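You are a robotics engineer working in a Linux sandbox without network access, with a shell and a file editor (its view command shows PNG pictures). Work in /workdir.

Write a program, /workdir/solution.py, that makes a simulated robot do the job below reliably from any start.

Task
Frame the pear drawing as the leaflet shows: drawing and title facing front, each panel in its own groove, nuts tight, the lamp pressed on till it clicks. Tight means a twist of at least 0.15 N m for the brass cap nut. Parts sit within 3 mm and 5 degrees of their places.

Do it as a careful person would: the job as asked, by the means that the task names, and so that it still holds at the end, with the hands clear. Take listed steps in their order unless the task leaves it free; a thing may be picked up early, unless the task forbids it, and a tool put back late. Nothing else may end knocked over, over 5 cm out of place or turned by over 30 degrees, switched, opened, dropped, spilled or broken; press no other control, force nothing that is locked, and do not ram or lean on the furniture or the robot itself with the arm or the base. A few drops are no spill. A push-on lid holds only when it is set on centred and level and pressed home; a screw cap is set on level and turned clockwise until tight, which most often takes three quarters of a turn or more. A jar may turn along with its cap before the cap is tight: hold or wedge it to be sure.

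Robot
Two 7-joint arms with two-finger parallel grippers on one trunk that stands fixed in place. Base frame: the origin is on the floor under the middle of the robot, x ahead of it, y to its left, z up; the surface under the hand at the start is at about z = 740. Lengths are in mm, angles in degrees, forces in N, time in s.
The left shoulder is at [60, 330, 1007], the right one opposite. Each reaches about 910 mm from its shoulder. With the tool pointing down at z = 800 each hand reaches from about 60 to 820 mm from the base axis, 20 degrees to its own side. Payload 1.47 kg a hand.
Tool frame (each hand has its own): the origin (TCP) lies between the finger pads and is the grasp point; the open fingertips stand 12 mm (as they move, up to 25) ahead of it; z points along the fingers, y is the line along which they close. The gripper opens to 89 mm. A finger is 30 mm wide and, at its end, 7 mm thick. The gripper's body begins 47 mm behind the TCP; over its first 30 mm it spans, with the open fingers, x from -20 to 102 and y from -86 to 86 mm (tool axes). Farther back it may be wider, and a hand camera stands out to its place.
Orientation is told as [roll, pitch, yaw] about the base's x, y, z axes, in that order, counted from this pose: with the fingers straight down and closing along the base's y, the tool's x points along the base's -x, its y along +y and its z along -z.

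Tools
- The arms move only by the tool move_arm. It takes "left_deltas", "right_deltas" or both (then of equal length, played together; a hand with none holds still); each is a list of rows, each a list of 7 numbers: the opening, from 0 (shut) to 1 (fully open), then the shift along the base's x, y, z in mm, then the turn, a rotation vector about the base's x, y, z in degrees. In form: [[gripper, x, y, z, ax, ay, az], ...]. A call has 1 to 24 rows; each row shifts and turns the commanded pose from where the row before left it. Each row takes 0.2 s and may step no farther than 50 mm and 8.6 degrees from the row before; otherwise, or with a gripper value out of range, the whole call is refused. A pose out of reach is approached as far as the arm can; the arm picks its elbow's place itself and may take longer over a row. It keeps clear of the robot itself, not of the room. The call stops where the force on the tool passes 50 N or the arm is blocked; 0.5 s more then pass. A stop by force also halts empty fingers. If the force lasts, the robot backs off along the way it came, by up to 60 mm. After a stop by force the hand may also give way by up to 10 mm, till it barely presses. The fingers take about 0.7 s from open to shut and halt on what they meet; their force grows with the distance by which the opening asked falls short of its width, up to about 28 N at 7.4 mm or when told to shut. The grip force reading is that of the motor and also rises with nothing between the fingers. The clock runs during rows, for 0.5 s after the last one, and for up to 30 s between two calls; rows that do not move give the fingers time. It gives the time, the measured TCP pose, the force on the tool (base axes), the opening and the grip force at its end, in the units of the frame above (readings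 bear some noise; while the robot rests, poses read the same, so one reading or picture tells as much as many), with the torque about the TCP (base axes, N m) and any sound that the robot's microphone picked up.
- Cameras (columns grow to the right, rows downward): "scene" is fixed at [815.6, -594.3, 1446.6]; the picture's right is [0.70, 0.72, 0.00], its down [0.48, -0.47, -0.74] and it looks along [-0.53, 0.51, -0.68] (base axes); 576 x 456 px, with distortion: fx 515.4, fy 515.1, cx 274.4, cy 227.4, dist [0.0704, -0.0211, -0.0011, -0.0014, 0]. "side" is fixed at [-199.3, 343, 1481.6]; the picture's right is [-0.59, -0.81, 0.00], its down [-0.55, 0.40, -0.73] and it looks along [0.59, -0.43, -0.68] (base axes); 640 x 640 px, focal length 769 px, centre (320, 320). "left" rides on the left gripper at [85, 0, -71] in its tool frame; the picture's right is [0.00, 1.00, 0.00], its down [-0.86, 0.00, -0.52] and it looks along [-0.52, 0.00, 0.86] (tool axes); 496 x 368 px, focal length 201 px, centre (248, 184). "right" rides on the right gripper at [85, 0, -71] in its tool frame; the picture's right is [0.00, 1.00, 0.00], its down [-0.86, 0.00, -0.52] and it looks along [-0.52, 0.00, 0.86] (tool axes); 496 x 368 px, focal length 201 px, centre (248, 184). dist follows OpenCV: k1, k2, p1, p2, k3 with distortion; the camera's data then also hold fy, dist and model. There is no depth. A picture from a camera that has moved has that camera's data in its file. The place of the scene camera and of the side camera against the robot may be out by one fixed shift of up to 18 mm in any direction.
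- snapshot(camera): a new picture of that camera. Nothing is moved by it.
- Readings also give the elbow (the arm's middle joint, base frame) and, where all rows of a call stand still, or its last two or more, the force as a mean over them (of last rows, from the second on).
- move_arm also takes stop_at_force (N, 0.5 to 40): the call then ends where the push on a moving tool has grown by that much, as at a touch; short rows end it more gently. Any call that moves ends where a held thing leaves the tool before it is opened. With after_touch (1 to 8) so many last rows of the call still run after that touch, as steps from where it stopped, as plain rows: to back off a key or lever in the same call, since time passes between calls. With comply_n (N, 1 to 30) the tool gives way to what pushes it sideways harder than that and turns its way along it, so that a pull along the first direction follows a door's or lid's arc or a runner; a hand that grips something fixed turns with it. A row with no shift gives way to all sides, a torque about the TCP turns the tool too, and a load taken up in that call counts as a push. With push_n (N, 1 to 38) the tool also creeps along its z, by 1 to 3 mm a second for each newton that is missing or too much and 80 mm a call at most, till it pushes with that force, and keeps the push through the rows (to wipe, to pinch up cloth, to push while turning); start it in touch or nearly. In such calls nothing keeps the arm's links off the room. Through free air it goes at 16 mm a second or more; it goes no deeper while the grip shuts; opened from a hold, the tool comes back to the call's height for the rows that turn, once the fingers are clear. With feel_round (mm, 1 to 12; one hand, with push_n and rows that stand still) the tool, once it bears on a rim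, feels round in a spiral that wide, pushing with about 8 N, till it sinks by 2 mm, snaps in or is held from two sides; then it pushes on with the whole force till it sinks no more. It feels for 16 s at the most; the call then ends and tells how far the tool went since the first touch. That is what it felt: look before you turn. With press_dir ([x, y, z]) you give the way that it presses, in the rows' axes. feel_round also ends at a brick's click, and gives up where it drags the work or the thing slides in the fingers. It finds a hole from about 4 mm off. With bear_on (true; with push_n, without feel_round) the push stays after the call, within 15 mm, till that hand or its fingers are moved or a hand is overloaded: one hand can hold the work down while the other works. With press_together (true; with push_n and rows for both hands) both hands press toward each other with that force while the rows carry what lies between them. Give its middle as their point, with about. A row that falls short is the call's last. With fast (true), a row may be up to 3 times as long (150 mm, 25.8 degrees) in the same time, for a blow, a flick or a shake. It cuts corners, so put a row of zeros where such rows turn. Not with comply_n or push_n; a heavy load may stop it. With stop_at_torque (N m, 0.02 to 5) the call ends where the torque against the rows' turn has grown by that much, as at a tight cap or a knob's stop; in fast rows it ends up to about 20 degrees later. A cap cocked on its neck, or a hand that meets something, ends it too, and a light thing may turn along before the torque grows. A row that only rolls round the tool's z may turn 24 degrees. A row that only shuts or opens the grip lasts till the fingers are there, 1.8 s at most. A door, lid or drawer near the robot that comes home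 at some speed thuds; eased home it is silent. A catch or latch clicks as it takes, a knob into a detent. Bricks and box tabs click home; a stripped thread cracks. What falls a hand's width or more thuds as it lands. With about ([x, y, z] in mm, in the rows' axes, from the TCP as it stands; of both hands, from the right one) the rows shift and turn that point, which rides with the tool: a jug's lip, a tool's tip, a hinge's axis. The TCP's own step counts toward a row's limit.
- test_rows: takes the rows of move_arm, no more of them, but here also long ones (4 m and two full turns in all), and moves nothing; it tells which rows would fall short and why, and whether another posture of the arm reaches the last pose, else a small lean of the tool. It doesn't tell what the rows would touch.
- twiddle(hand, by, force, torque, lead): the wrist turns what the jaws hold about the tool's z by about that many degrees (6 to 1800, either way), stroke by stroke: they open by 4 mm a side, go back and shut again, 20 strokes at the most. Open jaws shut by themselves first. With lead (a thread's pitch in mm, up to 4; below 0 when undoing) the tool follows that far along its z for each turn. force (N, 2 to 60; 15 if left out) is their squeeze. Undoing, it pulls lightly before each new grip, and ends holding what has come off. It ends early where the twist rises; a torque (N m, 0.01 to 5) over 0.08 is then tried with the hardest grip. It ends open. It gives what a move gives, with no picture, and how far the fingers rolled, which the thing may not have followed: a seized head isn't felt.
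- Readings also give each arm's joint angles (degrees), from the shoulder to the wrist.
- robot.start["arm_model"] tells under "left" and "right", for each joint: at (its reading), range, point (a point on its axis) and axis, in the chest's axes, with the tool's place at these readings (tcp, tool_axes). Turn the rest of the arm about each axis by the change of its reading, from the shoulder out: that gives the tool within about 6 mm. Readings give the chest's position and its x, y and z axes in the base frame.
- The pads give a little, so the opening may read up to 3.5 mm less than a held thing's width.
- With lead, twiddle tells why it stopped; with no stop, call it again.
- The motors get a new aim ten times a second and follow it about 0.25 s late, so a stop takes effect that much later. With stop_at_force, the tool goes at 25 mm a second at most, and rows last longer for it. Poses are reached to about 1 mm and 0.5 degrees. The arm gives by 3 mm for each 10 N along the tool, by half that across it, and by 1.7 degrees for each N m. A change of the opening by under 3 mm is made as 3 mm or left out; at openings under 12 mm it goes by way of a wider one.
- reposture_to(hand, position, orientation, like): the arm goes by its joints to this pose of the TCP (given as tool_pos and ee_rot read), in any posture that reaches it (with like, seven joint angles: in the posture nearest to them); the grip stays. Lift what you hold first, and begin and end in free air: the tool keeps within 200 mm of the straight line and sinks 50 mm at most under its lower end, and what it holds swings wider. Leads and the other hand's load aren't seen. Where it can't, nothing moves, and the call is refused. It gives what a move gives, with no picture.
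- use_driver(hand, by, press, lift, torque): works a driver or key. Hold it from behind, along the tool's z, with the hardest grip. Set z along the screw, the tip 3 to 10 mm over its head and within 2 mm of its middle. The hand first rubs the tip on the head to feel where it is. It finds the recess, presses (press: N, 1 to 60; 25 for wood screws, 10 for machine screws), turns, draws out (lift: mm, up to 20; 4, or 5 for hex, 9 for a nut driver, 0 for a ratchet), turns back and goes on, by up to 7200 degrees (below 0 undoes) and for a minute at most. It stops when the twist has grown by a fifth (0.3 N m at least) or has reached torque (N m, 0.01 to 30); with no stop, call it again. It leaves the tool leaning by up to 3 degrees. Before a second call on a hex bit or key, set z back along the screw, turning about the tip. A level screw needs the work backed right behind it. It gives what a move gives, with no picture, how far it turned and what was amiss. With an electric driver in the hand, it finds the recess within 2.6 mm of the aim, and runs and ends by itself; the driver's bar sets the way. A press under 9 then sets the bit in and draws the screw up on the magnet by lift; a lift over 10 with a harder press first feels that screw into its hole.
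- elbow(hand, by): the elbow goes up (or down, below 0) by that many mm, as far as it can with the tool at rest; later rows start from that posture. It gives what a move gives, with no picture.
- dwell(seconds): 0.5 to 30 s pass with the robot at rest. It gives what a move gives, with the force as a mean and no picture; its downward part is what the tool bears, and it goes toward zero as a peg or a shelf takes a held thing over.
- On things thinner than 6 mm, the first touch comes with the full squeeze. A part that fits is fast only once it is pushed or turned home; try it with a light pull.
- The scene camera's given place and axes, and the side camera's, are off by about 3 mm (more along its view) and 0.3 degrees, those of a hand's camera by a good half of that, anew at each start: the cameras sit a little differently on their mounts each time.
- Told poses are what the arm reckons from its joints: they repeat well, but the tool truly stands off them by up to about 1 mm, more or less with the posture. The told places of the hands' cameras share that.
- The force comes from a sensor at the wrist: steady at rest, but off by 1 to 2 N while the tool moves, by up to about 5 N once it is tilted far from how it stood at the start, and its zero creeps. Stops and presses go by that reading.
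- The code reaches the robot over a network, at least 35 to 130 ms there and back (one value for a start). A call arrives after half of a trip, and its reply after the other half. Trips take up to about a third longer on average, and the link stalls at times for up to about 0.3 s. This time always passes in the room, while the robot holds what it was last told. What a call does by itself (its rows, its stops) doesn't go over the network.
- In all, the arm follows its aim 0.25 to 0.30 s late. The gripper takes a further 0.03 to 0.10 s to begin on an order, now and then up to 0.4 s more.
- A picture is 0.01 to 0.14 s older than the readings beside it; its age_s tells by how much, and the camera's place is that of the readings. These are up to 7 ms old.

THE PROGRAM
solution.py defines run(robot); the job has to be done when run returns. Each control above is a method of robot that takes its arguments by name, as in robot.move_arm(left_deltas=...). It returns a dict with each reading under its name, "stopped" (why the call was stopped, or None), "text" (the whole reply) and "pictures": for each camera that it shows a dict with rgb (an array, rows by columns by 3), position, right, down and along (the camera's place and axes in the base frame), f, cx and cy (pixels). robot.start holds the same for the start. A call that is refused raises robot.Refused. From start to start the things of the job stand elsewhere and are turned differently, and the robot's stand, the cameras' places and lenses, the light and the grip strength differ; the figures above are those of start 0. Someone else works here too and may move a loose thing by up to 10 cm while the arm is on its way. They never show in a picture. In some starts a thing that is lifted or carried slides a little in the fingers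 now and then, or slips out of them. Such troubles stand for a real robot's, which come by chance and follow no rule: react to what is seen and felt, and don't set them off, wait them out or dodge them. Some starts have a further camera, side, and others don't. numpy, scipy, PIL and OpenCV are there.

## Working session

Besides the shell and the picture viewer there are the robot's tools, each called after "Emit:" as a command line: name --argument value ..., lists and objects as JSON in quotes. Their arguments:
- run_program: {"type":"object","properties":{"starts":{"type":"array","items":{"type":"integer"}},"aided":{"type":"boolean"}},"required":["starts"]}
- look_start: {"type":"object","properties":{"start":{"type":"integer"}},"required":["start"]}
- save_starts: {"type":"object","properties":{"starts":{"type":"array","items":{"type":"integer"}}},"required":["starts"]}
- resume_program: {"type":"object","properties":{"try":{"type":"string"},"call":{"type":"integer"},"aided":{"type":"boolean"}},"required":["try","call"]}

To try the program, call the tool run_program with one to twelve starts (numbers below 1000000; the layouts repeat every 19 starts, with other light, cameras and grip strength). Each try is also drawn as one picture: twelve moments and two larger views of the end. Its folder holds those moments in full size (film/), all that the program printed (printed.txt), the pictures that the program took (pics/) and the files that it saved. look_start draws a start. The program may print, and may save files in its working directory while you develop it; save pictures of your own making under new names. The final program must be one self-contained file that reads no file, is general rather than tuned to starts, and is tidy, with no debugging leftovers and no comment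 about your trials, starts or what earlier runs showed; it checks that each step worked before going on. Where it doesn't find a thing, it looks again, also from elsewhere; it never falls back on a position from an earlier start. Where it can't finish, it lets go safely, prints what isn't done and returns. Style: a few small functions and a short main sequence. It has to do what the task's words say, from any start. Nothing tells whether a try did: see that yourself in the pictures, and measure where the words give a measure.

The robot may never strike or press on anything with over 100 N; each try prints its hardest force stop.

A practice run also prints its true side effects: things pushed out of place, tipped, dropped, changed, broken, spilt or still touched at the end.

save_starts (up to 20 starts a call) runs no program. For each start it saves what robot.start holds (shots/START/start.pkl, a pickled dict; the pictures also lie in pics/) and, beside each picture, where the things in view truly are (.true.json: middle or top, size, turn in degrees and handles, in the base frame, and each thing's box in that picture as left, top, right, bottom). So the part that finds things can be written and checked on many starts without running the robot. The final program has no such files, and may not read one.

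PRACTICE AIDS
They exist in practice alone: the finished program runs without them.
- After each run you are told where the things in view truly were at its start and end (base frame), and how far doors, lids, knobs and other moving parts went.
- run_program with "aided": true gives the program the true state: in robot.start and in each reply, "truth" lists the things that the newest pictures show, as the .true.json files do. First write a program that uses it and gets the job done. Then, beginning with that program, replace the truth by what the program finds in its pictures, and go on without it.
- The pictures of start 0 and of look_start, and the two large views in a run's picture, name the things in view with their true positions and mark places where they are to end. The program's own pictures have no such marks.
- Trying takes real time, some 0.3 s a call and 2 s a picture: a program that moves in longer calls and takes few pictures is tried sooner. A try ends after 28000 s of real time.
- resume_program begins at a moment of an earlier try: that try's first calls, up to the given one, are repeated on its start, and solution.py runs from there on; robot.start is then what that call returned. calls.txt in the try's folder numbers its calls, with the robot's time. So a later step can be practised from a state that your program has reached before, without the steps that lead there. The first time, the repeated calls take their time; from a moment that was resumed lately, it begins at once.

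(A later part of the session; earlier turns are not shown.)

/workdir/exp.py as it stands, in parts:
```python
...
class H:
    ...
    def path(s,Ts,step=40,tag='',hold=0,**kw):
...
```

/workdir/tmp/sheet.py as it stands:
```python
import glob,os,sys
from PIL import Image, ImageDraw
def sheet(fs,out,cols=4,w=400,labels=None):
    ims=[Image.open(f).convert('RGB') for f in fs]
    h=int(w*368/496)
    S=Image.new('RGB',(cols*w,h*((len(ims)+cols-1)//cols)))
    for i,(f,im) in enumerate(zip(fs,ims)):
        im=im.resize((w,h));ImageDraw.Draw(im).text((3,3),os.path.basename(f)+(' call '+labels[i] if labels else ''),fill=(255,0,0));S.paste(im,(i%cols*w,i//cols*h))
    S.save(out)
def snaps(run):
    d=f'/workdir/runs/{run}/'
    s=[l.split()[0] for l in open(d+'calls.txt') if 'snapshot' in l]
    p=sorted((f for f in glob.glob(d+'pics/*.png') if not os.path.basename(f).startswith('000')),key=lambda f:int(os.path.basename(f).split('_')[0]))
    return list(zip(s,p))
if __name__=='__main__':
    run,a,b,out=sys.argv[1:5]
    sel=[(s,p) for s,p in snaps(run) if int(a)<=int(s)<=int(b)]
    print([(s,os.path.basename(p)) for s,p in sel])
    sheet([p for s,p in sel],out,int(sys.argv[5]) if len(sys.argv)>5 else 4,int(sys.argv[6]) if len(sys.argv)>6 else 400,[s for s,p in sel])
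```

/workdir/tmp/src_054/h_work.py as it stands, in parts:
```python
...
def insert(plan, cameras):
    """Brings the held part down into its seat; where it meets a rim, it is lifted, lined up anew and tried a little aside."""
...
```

```bash
cd /workdir && sed -n 792,1070p solution.py; sed -n 1280,1508p solution.py
```

```text
class Hand:
    """One arm with its gripper and camera, and what it holds."""

    def __init__(self, robot, side, scene):
        self.robot, self.side, self.scene = robot, side, scene
        self.arm, self.other = Arm(robot.start, side), None
        self.mount, self.opening, self.backdrop = pose(), FULL_OPENING, None
        self.load = self.hold = self.span = None  # the thing in the fingers, its pose in the tool's frame, its width
        self.read(robot.start)

    def read(self, reply):
        self.pose, self.width = tool_pose(reply, self.side), reply[self.side + "_grip_width"]
        self.q, self.force = np.array(reply[self.side + "_joint angles"]), np.array(reply[self.side + "_contact_force"])
        if self.load:
            self.load.pose = self.pose @ self.hold

    def call(self, control, **arguments):
        reply = getattr(self.robot, control)(**arguments)
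        self.read(reply)
        self.backdrop = None
        self.scene.clicked |= "snap" in str(reply.get("heard"))
        if self.load and (self.width < 1 or "left the tool" in str(reply["stopped"])):
            name, self.load.pose, self.load = self.load.name, None, None
            raise Trouble(f"the {name} slipped out of the fingers")
        return reply

    def move(self, poses, step=30, **options):
        """Goes through the poses on straight lines; only a touch that was asked for may stop it."""
        rows = []
        for A, B in zip([self.pose] + list(poses), poses):
            shift, turn = gap(A, B)
            turn *= norm(turn) > (STEADY if len(poses) == 1 else 0.01)
            n = int(max(norm(shift) / step, norm(turn) / 8.5)) + 1
            rows += [[self.opening / FULL_OPENING] + np.r_[shift / n, turn / n].round(3).tolist()] * n
        for k in range(0, len(rows), 24):
            reply = self.call("move_arm", **{self.side + "_deltas": rows[k:k + 24]}, **options)
            if reply["stopped"] and "row's line" in reply["stopped"]:
                break
            if reply["stopped"] or any("out of reach" in key for key in reply):
                raise Trouble(f"the {self.side} hand didn't get through: {reply['stopped'] or 'out of reach'}")
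        return reply

    def reaches(self, poses):
        """Whether the robot says that one call's rows would get through the first of these poses."""
        poses = np.array([self.pose, *poses[:24]])
        rows = [[self.opening / FULL_OPENING] + row for row in np.hstack(gap(poses[:-1], poses[1:])).round(3).tolist()]
        return "fall short" not in self.robot.test_rows(**{self.side + "_deltas": rows})["text"]

    def carry(self, poses, **options):
        """As move, with poses of the thing in the fingers."""
        if norm(gap(self.load.pose, poses[-1])[1]) < STEADY:
            poses = [pose(T[:3, 3], self.load.pose[:3, :3]) for T in poses]
        return self.move(poses @ inv(self.hold), **options)

    def grip(self, opening):
        self.opening = float(np.clip(opening, 0, FULL_OPENING))
        self.call("move_arm", **{self.side + "_deltas": [[self.opening / FULL_OPENING] + [0] * 6]})

    def push_down(self, **options):
        """Presses straight down with a steady, light force."""
        self.call("move_arm", **{self.side + "_deltas": [[0] * 7] * 8}, push_n=8, press_dir=[0, 0, -1], **options)

    def snap(self):
        picture = self.robot.snapshot(camera=self.side)["pictures"][self.side]
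        return View(picture, self, np.vstack([grown(self.pose @ gripper_boxes(self.width), 1.5), self.other.body()]))

    def carried(self):
        """The boxes that move with the tool, in its frame."""
        return np.vstack([hand_boxes(self.width)] + ([self.hold @ self.load.shape.boxes] if self.load else []))

    def body(self):
        return np.vstack([self.pose @ hand_boxes(self.width), self.arm.boxes(self.q[None])[0], [self.arm.column]])

    def room(self, poses):
        """How free the bare hand is at each of these poses."""
        return separation(np.array(poses)[:, None] @ hand_boxes(self.width), np.vstack([self.obstacles(), self.other.body()]))

    def swept(self, path):
        """The room that hand and arm take on a path from here."""
        q = self.arm.track(np.array([path]), self.q)[0][0]
        return np.vstack([*np.array(path)[:, None] @ self.carried(), *self.arm.boxes(q)])

    def stand(self):
        """The robot's parts that don't move."""
        return [self.arm.column, self.other.arm.keep_out, MAST]

    def obstacles(self, *but):
        return np.vstack([self.scene.boxes(self.load, *but), self.stand()])

    def clearance(self, q, carried, obstacles, limits=True):
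        """For each posture, how free it is (mm) of the obstacles, the joints' ends and, with a load, the table's edge."""
        flat = q.reshape(-1, 7)
        tools = self.arm.tools(flat)
        free = [separation(np.concatenate([tools[:, None] @ carried, self.arm.boxes(flat)[:, 1:]], 1), obstacles, ROOM)]
        if limits:
            free.append(4 * self.arm.slack(flat))
        if limits and self.load:
            middles = apply(inv(self.scene.board) @ tools @ self.hold, [self.load.shape.middle])
            free.append(6 + (middles[:, 0, 0] - TABLE_EDGE) / 4)
        return np.min(free, 0).reshape(q.shape[:-1])

    def postures(self, paths, carried, obstacles):
        """For each path (n x m poses): the best posture to begin it in, and the least clearance on the way."""
        best, starts = np.full(len(paths), -99.0), np.zeros((len(paths), 7))
        for swing in (0, 40, -40):
            k = np.flatnonzero(best < 3)
            if len(k):
                q, miss = self.arm.track(paths[k], self.arm.postures(paths[k, 0], swing)[0])
                free = np.where(miss < 1, self.clearance(q, carried, obstacles).min(1), -99)
                better = free > best[k]
                best[k[better]], starts[k[better]] = free[better], q[better, 0]
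        return starts, best

    def margins(self, q, carried):
        """The clearance of the things alone, and with the robot's own parts: being near those must not excuse a graze."""
        things = self.clearance(q, carried, self.scene.boxes(self.load), False)
        robot = self.clearance(q, carried, np.vstack([self.stand(), grown(self.other.body(), 10)]))
        return np.array([things, np.minimum(things, robot)])

    def route(self, goal, q_goal):
        """Postures to pass on straight joint lines to the goal, or None."""
        ends, carried = np.array([self.pose, goal]), self.carried()
        q_ends = np.array([self.arm.solve(ends[:1], self.q)[0][0], q_goal])
        free_ends = self.margins(q_ends, carried)
        inward = unit((self.arm.shoulder - ends[:, :3, 3]) * (1, 1, 0))
        top = ends[:, 2, 3].max()
        lifts = [(0, 0), (50, 50)] + [top + up - ends[:, 2, 3] for up in (0, 50, 100, 160, 230, 300)]
        vias = [pose(lift[k] * Z + back * inward[k]) @ ends[k] for lift in lifts for back in (0, 110) for k in (0, 1)]
        vias += [T for start in vias[:12:4] for back in (40, 90) for T in (start, goal @ pose(-back * Z))]
        vias = self.arm.solve(np.array(vias), np.tile(q_ends, (len(vias) // 2, 1)), 8)[0].reshape(-1, 2, 7)
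        at = np.r_[np.linspace(0, 1, 10), np.linspace(1, 2, 24), np.linspace(2, 3, 10)]
        blend, random = np.maximum(0, 1 - np.abs(at[:, None] - range(4))), np.random.default_rng(0)
        for tries_left in range(14, -1, -1):
            routes = np.array([[q_ends[0], *pair, q_ends[1]] for pair in vias])
            q = blend @ routes
            free, tips = self.margins(q, carried), self.arm.tools(q.reshape(-1, 7))[:, :3, 3]
            wanted = (free_ends[:, None] + 0.25 * norm(tips[:, None] - ends[:, :3, 3])).min(-1).reshape(free.shape)
            lack = np.maximum(0, np.minimum(ROOM, wanted) - free).max(0)
            k = np.argmin(norm(np.diff(routes, axis=1)).sum(1) + 10 * lack.max(1) + lack.sum(1))
            if lack[k].max() < 6 or not tries_left and (free[:, k].min(1) > free_ends.min(1, initial=6) - 2).all():
                return routes[k]
            vias = vias[k] + random.normal(size=(24, 2, 7)) * np.linspace(0, 16, 24)[:, None, None]
        return None

    def travel(self, goal, q_goal, then=()):
        """Goes to the goal clear of everything, in a posture like q_goal, from which it can go on through then."""
        onward = self.arm.track(np.array([[goal, *then]]), q_goal)[0][0]
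        if not self.other.load and self.clearance(onward, self.carried(), self.other.body(), False).min() < ROOM:
            self.other.park()
        if not self.go(goal, onward, then) and (self.other.load or not self.other.park() or not self.go(goal, onward, then)):
            raise NoWay(f"the {self.side} hand finds no way")

    def go(self, goal, onward, then=()):
        """Follows a route to the goal, if there is one: by rows where they keep the arm clear, else by its joints."""
        route = self.route(goal, onward[0])
        if route is None:
            return False
        path = self.rows(route)
        q, miss = self.arm.track(np.array([[*path, *then]]), route[0])
        wanted = self.margins(np.r_[route, onward], NO_BOXES).min(1, initial=15) - 3
        if miss[0] > 2 or (self.margins(q[0], NO_BOXES).min(1) < wanted).any() or not self.reaches(path):
            if not all(np.abs(q - self.q).max() < 3 or self.reposture(q) for q in route[1:]):
                return False
            path = [goal]
        self.move(path)
        return True

    def reposture(self, q, halvings=3):
        """Goes to a posture by the joints, half the way first where the robot won't go at once; tells whether it got there."""
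        T = self.arm.tools(q[None])[0]
        turn = Rotation.from_matrix(T[:3, :3] @ np.diag([-1.0, 1, -1])).as_euler("xyz", degrees=True)
        try:
            self.call("reposture_to", hand=self.side, position=T[:3, 3].tolist(), orientation=turn.tolist(), like=q.tolist())
            return True
        except self.robot.Refused:
            return halvings > 0 and all(self.reposture(via, halvings - 1) for via in ((self.q + q) / 2, q))

    def rows(self, route):
        """The tool's poses along a route, a row apart."""
        fine = np.vstack([np.linspace(a, b, 60) for a, b in zip(route, route[1:])])
        tools = self.arm.tools(fine)
        shift, turn = gap(tools[:-1], tools[1:])
        clock = np.r_[0, np.cumsum(np.max([norm(shift) / 28, norm(turn) / 8, np.abs(np.diff(fine, axis=0)).max(1) / 9], 0))]
        ticks = np.linspace(0, clock[-1], int(clock[-1]) + 2)[1:]
        return self.arm.tools(np.transpose([np.interp(ticks, clock, joint) for joint in fine.T]))

    def back_off(self):
        """Takes the hand, and what it holds, out from among the things, by the first way that is free for it."""
        for _ in range(7):
            if separation(self.pose @ self.carried()[None], self.obstacles())[0] > 12:
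                return
            back = -self.pose[:3, 2]
            ways = [Z, back, unit(back * (1, 1, 0))] if self.load else [back, Z, unit(back * (1, 1, 0))]
            ways.append(unit((self.arm.shoulder - self.pose[:3, 3]) * (1, 1, 0)))
            paths = np.array([[pose(by * way) @ self.pose for by in range(0, 31, 5)] for way in ways])
            q, miss = self.arm.track(paths, self.q)
            paths = paths[(miss < 1) & (self.arm.slack(q[:, -1]) > 0) & [self.reaches(path[1:]) for path in paths]]
            free = [path for path in paths if self.room(path).min() > min(3, *self.room(path[:1])) - 1]
            if not free or self.move(free[0][-1:], step=5, stop_at_force=15)["stopped"]:
                return

    def park(self):
        """Goes out of the other hand's way; tells whether it moved."""
        outward = self.arm.outward
        rests = np.array([aimed(self.arm.shoulder + (x, y * outward, 150), -Z, -outward * X)
                          for x, y in ((250, 110), (130, 220))])
        q, free = self.postures(rests[:, None], self.carried(), np.vstack([self.obstacles(), self.other.body()]))
        k = free.argmax()
        return norm(gap(self.pose, rests[k])[0]) > 20 and self.go(rests[k], q[k:k + 1])


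def look(hands, target, eyes, costs, avoid=NO_BOXES):
    """A picture of the target from one of the eyes, each of which has its cost; None where no hand gets there."""
    cameras = [aimed(eye, target - eye, (np.cos(a), np.sin(a), 0.01)) @ pose(turn=(-8, 0, 0))
               for eye in eyes for a in np.radians(ALL_ROUND)]
    tools, costs = cameras @ inv(CAMERA), np.repeat(costs, 12)
    tools, costs = tools[tools[:, 2, 2] < 0.1], costs[tools[:, 2, 2] < 0.1]
    options = []
    for hand in hands:
        q, free = hand.postures(tools[:, None], hand.carried(), np.vstack([hand.obstacles(), grown(avoid, 15)]))
        cost = costs + norm(q - hand.q) + 2 * np.abs(q[:, 2]) + 8 * (ROOM - free)
        options += [(cost[k], hand, tools[k], q[k]) for k in np.flatnonzero(free > 12)]
    for _, hand, goal, q in sorted(options, key=lambda option: option[0])[:3]:
        try:
            hand.travel(goal, q)
            return hand.snap()
        except NoWay:
            continue
    return None


# ---------------------------------------------------------------- finding things

def find_board(views):
    """The board's rough pose: where a rectangle of the mat's size is greenest."""
    best = (0.35, None)
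    grid = np.moveaxis(np.mgrid[-450:451:5, -700:701:5, 0:1], 0, -1)[:, :, 0]
    for yaw in range(-20, 21, 2):
        centre = pose((500, 0, 746), yaw * Z)
        points = apply(centre, grid)
        green = np.max([view.inside(view.project(points)) * view.sample(view.tints[..., GREEN], points) for view in views], 0)
        score = cv2.blur(green, (161, 61))
        k = np.unravel_index(score.argmax(), score.shape)
        if score[k] > best[0]:
            best = score[k], centre @ pose(grid[k] - MAT.middle * (1, 1, 0))
    return best[1]


def calibrate(board, views):
    """The board's exact pose; how the cameras sit on the hands is found along with it."""
    whole = Shape([*PLINTH.blocks, *MAT.blocks, *HOLDERS.blocks[1:]], spacing=4)
    return fit([(whole, board, (10, 10, 0.05, 0.01, 0.01, 2), board)], views, NO_BOXES, (6, 4, 3, 2, 1.5), mounts=True)[0]


def find_leaflet(board, evidence):
    """The leaflet's pose on the table."""
    sheet = apply(LEAFLET.blocks[0], np.mgrid[0:1, -0.95:1:0.19, -0.95:1:0.19].reshape(3, -1).T)
    beside = apply(LEAFLET.blocks[0], [(0, y, z) for y in (-1.08, 1.08) for z in np.arange(-0.9, 0.3, 0.1)]
                   + [(0, y, -1.1) for y in np.arange(-0.9, 1, 0.1)])
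    middle = board @ pose((280, 0, -6))
    for step in (40, 13, 4):
        poses = np.array([middle @ pose((step * x, step * y, 0), step / 4 * yaw * Z)
                          for x in range(-3, 4) for y in range(-7, 8) for yaw in range(-3, 4)])
        votes = [evidence(apply(poses, points), PAPER).mean(1) for points in (sheet, beside)]
        middle = poses[np.argmax(votes[0] - 0.5 * votes[1])]
    return fit_one(LEAFLET, middle, (5, 5, 0.1, 0.01, 0.01, 2), evidence.views)


def rack_order(views, slots, names):
    """Which of the named panels stands in which slot: each but the pane has a colour of its own."""
    looks = []
    for k, T in enumerate(slots):
        border = apply(T, [(0, y, 139) for y in range(-90, 91, 10)])
        others = np.vstack([NO_BOXES] + [S @ PANEL.boxes for S in slots[:k] + slots[k + 1:]])
        facing = [view for view in views if abs(unit(view.eye - border[9]) @ T[:3, 0]) > 0.2]
        seen = np.vstack([np.zeros(6)] + [view.sample(view.tints, border[view.shows(border, others)]) for view in facing]).mean(0)
        looks.append(dict(zip(PANELS, (seen[BROWN], seen[PAPER], seen[BLUE], 0))))
    return max(itertools.permutations(names), key=lambda order: sum(look[name] for look, name in zip(looks, order)))

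TURN_OVER = Seat("rest", (0, 0, 0), 4.5, "table", ALL_ROUND, gap=10.5)  # slanting fingers reach below a nut
OTHER_LIES = {POST: (90 * X, -90 * X), NUT: (90 * X, 180 * X), TITLE: (90 * Y, -90 * Y)}
WORK_ROOM = box(130, 330, (0, 300))  # round the plinth; nothing is put down there


@dataclass
class Plan:
    """How a part gets from where it lies to a seat or a rest."""
    cost: float
    hand: Hand
    part: Thing
    tool: np.ndarray  # in the part's frame
    width: float
    seat: Seat
    goal: np.ndarray
    postures: list  # to come to the part in, and to hover over the goal in


def fingertip_poses(half, across):
    """Poses of the fingertips' middle that straddle a box: from all round, at several places and depths."""
    poses = []
    for turn, y in itertools.product(range(0, 360, 5 if half @ across > 25 else 15), (across, -across)):
        T = pose(turn=turn * across) @ aimed((0, 0, 0), np.roll(across, 1), y)
        extent = np.abs(T[:3, 0]) @ half
        for x in np.linspace(-1, 1, 9) * max(0.8 * extent, 12):
            near = np.clip(x, -0.9 * extent, 0.9 * extent)
            entry = 400 * first_hit(apply(T, (near, 0, -200)), apply(T, [(near, 0, 200)]), [np.diag([*half, 1])])[0] - 200
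            poses += [T @ pose((x, 0, entry + depth)) for depth in (5, 8, 11, 13, 14, 17, 20, 26, 34)]
    return np.array(poses)


def nut_grasps():
    """A nut is best held from above; with the pads' corners it can be turned over."""
    width, holds = NUT.size[0], [(0, 0, 6.3), *itertools.product(range(0, 360, 15), (-7.3, 7.3), (6.3, 3.5, 0.5))]
    tips = np.array([pose(8 * Z, turn * Z) @ pose(turn=(180 + lean) * Y) @ pose((aside, 0, depth))
                     for lean, aside, depth in holds for turn in ALL_ROUND])
    poorness = np.repeat([abs(aside) + (6.3 - depth) ** 2 for _, aside, depth in holds], len(ALL_ROUND))
    return width, tips @ pose(-fingertip(width) * Z), poorness


def title_pinches(across):
    """Where the title lies flat, it is pinched by two edges, with fingertips that all but touch what it lies on."""
    width = TITLE.size @ across
    holds = list(itertools.product((1, -1), (0.9, 0.2), range(-10, 11, 5), range(-60, 61, 15), (0, 180)))
    tips = np.array([aimed(TITLE.middle, face * X, across) @ pose((aside, 0, depth), lean * Y)
                     @ pose(15 * np.sign(lean) * X, turn * Z) for face, depth, aside, lean, turn in holds])
    poorness = np.array([50 + width / 20 - 15 * depth + abs(aside) / 2 + 8 * bool(lean) for _, depth, aside, lean, _ in holds])
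    return width, tips @ pose(-fingertip(width) * Z), poorness


@functools.cache
def grasps(shape, up):
    """For each way across a shape: its width, tool poses in the shape's frame, and how poorly each holds.

    A good hold has much of the pads on the part, near its middle and well below the side that is up."""
    if shape is NUT:
        return [nut_grasps()]
    half, ways = np.diag(shape.boxes[0])[:3], []
    if shape is TITLE and up != (0, 0, 1):
        ways += [title_pinches(Y), title_pinches(Z)]
    for across in np.eye(3)[:2][half[:2] < 33]:
        width, tips = 2 * half @ across, pose(shape.middle) @ fingertip_poses(half, across)
        pads = apply(tips, PAD)
        on, deep = [(np.abs(pads + by * unit(np.array(up)) - shape.middle) < half - 1.5 * (half > 5)).all(-1) for by in (0, 9)]
        area, contact = 4.0 * on.sum(1) + 1, (pads * on[..., None]).sum(1) / (on.sum(1)[:, None] + 1e-9)
        poorness = 200 / np.sqrt(area) + (norm(contact[:, :2]) / 10) ** 2 + (norm(contact - shape.middle) / 25) ** 2
        poorness += 100 / np.sqrt(4 * deep.sum(1) + 10)
        tools = tips @ pose(-fingertip(width) * Z)
        ok = (area > 20) & (hand_room(tools, width, [], shape.boxes) > 3.9)
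        ways.append((width, tools[ok], poorness[ok]))
    return ways


def hand_room(tools, width, rises, obstacles):
    """How free the hand is as it comes open to each tool pose, and shut at these heights over it."""
    room = np.full(len(tools), 10.0)
    stations = [(tools @ pose(-back * Z), width + PLAY) for back in (0, 20, 45)]
    stations += [(raised(tools, rise), width) for rise in rises]
    for poses, opening in stations:
        k = np.flatnonzero(room > 0)
        room[k] = np.minimum(room[k], separation(poses[k, None] @ hand_boxes(opening), obstacles, 10))
    return room


def end_cost(tools, width, rise, obstacles):
    """What it costs to hold a part with these tool poses at one end of its way: for the tool's lean and for lack of room.

    Heights are known best, so the fingers need less room below them than beside them."""
    lean = angle(tools[:, :3, 2], -Z)
    k = np.flatnonzero(lean < 95)
    room, below = np.zeros(len(tools)), np.full(len(tools), 2.0)
    room[k] = hand_room(raised(tools[k], 4), width, np.linspace(0, rise - 4, 2 + int(rise // 50)), obstacles)
    k = np.flatnonzero((room > 2) & (room < 5.5))
    below[k] = hand_room(tools[k], width, [0], obstacles)
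    return np.where((room > 2) & (below > 0.4), (lean / 30) ** 2 + 10 / np.maximum(room, 1) + 30 * (below < 1.5), np.inf)


def arm_cost(hand, paths, obstacles):
    """The postures in which to begin the paths, and what they cost for lack of room and for a strained wrist."""
    q, free = hand.postures(paths, NO_BOXES, obstacles)
    strain = np.abs(q[:, 2]) / 40 + 3 * (q[:, 6] / 150) ** 4 + 2 * (q[:, 4] / 120) ** 2 + 8 * np.exp(-(q[:, 5] / 15) ** 2)
    return q, np.where(free > 6, ((ROOM - free) / 6) ** 2 + strain, np.inf)


def shortlist(tools, cost):
    """Of the tool poses that aren't much dearer than the cheapest, the best two of those that are turned alike."""
    order, kinds = np.argsort(cost), {}
    for k in order[cost[order] < cost.min(initial=1e9) + 25]:
        kinds.setdefault((tools[k, :3, :3].round(2) + 0).tobytes(), []).append(k)
    return np.array([k for kind in kinds.values() for k in kind[:2]], int)


def lift_for(part):
    return 165 if part.name in PANELS else 45


def toppled(part):
    """Whether it is the title, and has to be set up before it can be held firmly enough for its slot."""
    return part.shape is TITLE and part.pose[2, 2] < 0.9


def holds_on(hands, part, start):
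    """The grasps that have room where the part lies at the start: each a hand, a width, tool poses and their costs."""
    holds = []
    for hand, (width, tools, poorness) in itertools.product(hands, grasps(part.shape, tuple(start[2, :3].round()))):
        cost = poorness + end_cost(start @ tools, width, lift_for(part), hand.obstacles(part))
        cost += sum(3 * (plan.hand is hand) + 3 * (angle(tools[:, :3, 2], plan.tool[:3, 2]) < 10) for plan in part.tried)
        holds.append((hand, width, tools[np.isfinite(cost)], cost[np.isfinite(cost)]))
    return holds


def best_plan(holds, part, start, places):
    """The cheapest plan from the start (None: it is held already) to one of the places, each a seat and a pose."""
    plans = []
    for (hand, width, tools, at_start), (seat, goal) in itertools.product(holds, places):
        down, obstacles = raised(goal, seat.gap), hand.obstacles(part)
        cost = at_start + end_cost(down @ tools, width, seat.depth + seat.hover - seat.gap, obstacles)
        if seat.name == "nut":  # it is screwed on about the tool's axis
            cost[tools[:, 2, 2] > -0.99] = np.inf
        k = shortlist(tools, cost)
        if not len(k):
            continue
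        way_in = [seat.over(goal), seat.poised(goal, seat.hover - seat.lead), down]
        ends = [[T @ tools[k] for T in way_in] + [down @ tools[k] @ pose(-APPROACH * Z)]]
        if start is not None:
            ends.insert(0, (start @ tools[k] @ pose(-APPROACH * Z), start @ tools[k], raised(start @ tools[k], lift_for(part))))
        postures, costs = zip(*[arm_cost(hand, np.stack(end, 1), obstacles) for end in ends])
        total = cost[k] + sum(costs) + norm(postures[0] - postures[-1]) / 100
        j = total.argmin()
        plans.append(Plan(total[j], hand, part, tools[k[j]], width, seat, goal, [q[j] for q in postures]))
    return cheapest(plans)


def cheapest(plans):
    return min((plan for plan in plans if plan and np.isfinite(plan.cost)), key=lambda plan: plan.cost, default=None)


def places_for(scene, name):
    return [place for seat in scene.empty() if seat.name == name for place in seat.places(scene.plinth.pose)]


def rests(scene, part):
    """Free places where the part could be put down, the handiest first."""
    shape, lies = part.shape, [pose(turn=turn) for turn in (0 * X, *OTHER_LIES.get(part.shape, ()))]
    spots = RANDOM.uniform((-190, -540, 0), (330, 540, 0), (8000, 3))
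    poses = np.array([scene.board @ pose(spot, RANDOM.integers(24) * 15 * Z) @ lies[k % len(lies)] @ pose(-shape.middle)
                      for k, spot in enumerate(spots)])
    corners = apply(poses, shape.corners)
    floors = scene.floor(corners.reshape(-1, 3)).reshape(len(poses), -1)
    poses[:, 2, 3] += floors[:, 0] - corners[..., 2].min(1)
    others = np.vstack([scene.others(part), [scene.plinth.pose @ WORK_ROOM]])
    room = separation(poses[:, None] @ shape.boxes, others, 45)
    ok = (room > 10) & (np.ptp(floors, axis=1) == 0) & (apply(inv(scene.board), corners)[..., 0].min(1) > TABLE_EDGE + 35)
    handiness = room - 0.1 * norm(apply(poses, [shape.middle])[:, 0, :2] - (440, 0)) + RANDOM.normal(0, 15, len(poses))
    return poses[ok][np.argsort(-handiness[ok])[:200]]


def rest_plan(hands, part, holder=None):
    """A plan to put the part down where it can best be taken on to its seat; the holder may have it in hand already.

    A post had better lie than stand; a toppled nut or title is set up by a quarter turn at a time."""
    scene, start, plans = hands[0].scene, None if holder else part.pose, []
    holds = [(holder, holder.span, inv(holder.hold)[None], np.zeros(1))] if holder else holds_on(hands, part, start)
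    seat, spots = (RACK, [scene.rack[part.name]]) if part.name in PANELS else (REST, rests(scene, part))
    if part.shape is NUT:
        seat, spots = TURN_OVER, spots[:42]
    if topples := part.shape in (NUT, TITLE):
        spots = sorted(spots[:120], key=lambda rest: -round(rest[2, 2]))
    for k, rest in enumerate(spots):
        if plan := best_plan(holds, part, start, seat.places(rest)):
            righted = [place for spot in spots if topples and round(spot[2, 2] - rest[2, 2]) == 1 for place in seat.places(spot)]
            onward = best_plan(holds_on(hands, part, rest), part, rest, righted[:12] or places_for(scene, part.name))
            plan.cost += (onward.cost if onward else 200) + 60 * (rest[2, 2] if part.shape is POST else 1 - rest[2, 2])
            plans.append(plan)
        if sum(plan.cost < 200 for plan in plans) > (1 if seat is TURN_OVER else 10) or k % 42 == 41 and plans:
            break
    return cheapest(plans)


def in_the_way(scene, part, at, rise):
    """The loose things that the part meets as it rises from a pose."""
    boxes = np.array([raised(at, height) for height in np.linspace(0, rise, 6)])[:, None] @ part.shape.boxes
    gaps = [(thing, separation(boxes, thing.boxes)) for thing in scene.loose() if thing is not part]
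    return [thing for thing, gap in gaps if gap.min() < (min(gap[0], 0) - 4 if at is part.pose else 3)]


def next_plan(hands, name):
    """A plan to seat a part of this name, or first to move something out of the way or to a handier place."""
    scene = hands[0].scene
    parts = [part for part in scene.loose() if part.name == name]
    if not parts:
        raise Trouble(f"the {name} is not in sight")
    plans, hindrances = [], []
    for part, seat in itertools.product(parts, [seat for seat in scene.empty() if seat.name == name]):
        places = seat.places(scene.plinth.pose)
        on_top = in_the_way(scene, part, part.pose, lift_for(part))
        on_seat = in_the_way(scene, part, places[0][1], seat.depth + seat.hover)
        hindrances += on_top + on_seat
        if not on_top + on_seat and not toppled(part):
            plans.append(best_plan(holds_on(hands, part, part.pose), part, part.pose, places))
    plans = list(filter(None, plans))
    if plans:
        return min(plans, key=lambda plan: 1.1 * plan.cost + min(
            [60] + [twin.cost for twin in plans if twin.part is not plan.part and twin.seat is not plan.seat]))
    neighbours = [thing for thing in scene.loose() if separation(thing.boxes[None], boxes_of(parts))[0] < 30]
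    for thing in dict.fromkeys(hindrances + parts + neighbours):
        if not in_the_way(scene, thing, thing.pose, lift_for(thing)) and (plan := rest_plan(hands, thing)):
            return plan
    raise Trouble(f"no hand can take the {name}")
```

```bash
cd /workdir && cat > tmp/z112.py <<'E'
import sys; sys.path.insert(0,'tmp')
from sheet import snaps
from PIL import Image, ImageDraw
s=dict(snaps('055_start112'))
S=Image.new('RGB',(1800,1200))
for i,c in enumerate(['232','235','265','268','271']):
    im=Image.open(s[c]).convert('RGB').crop((215,55,287,175)).resize((360,600),Image.BICUBIC)
    ImageDraw.Draw(im).text((3,3),c,fill=(255,0,0)); S.paste(im,(360*i,0))
for i,c in enumerate(['267','270']):
    im=Image.open(s[c]).convert('RGB').crop((150,40,450,240)).resize((900,600),Image.BICUBIC)
    ImageDraw.Draw(im).text((3,3),c,fill=(255,0,0)); S.paste(im,(900*i,600))
S.save('tmp/z112.png')
E
python tmp/z112.py; python tmp/sheet.py 055_start114 255 292 tmp/s114.png 4 440 >/dev/null
```

```text
(no output)
```

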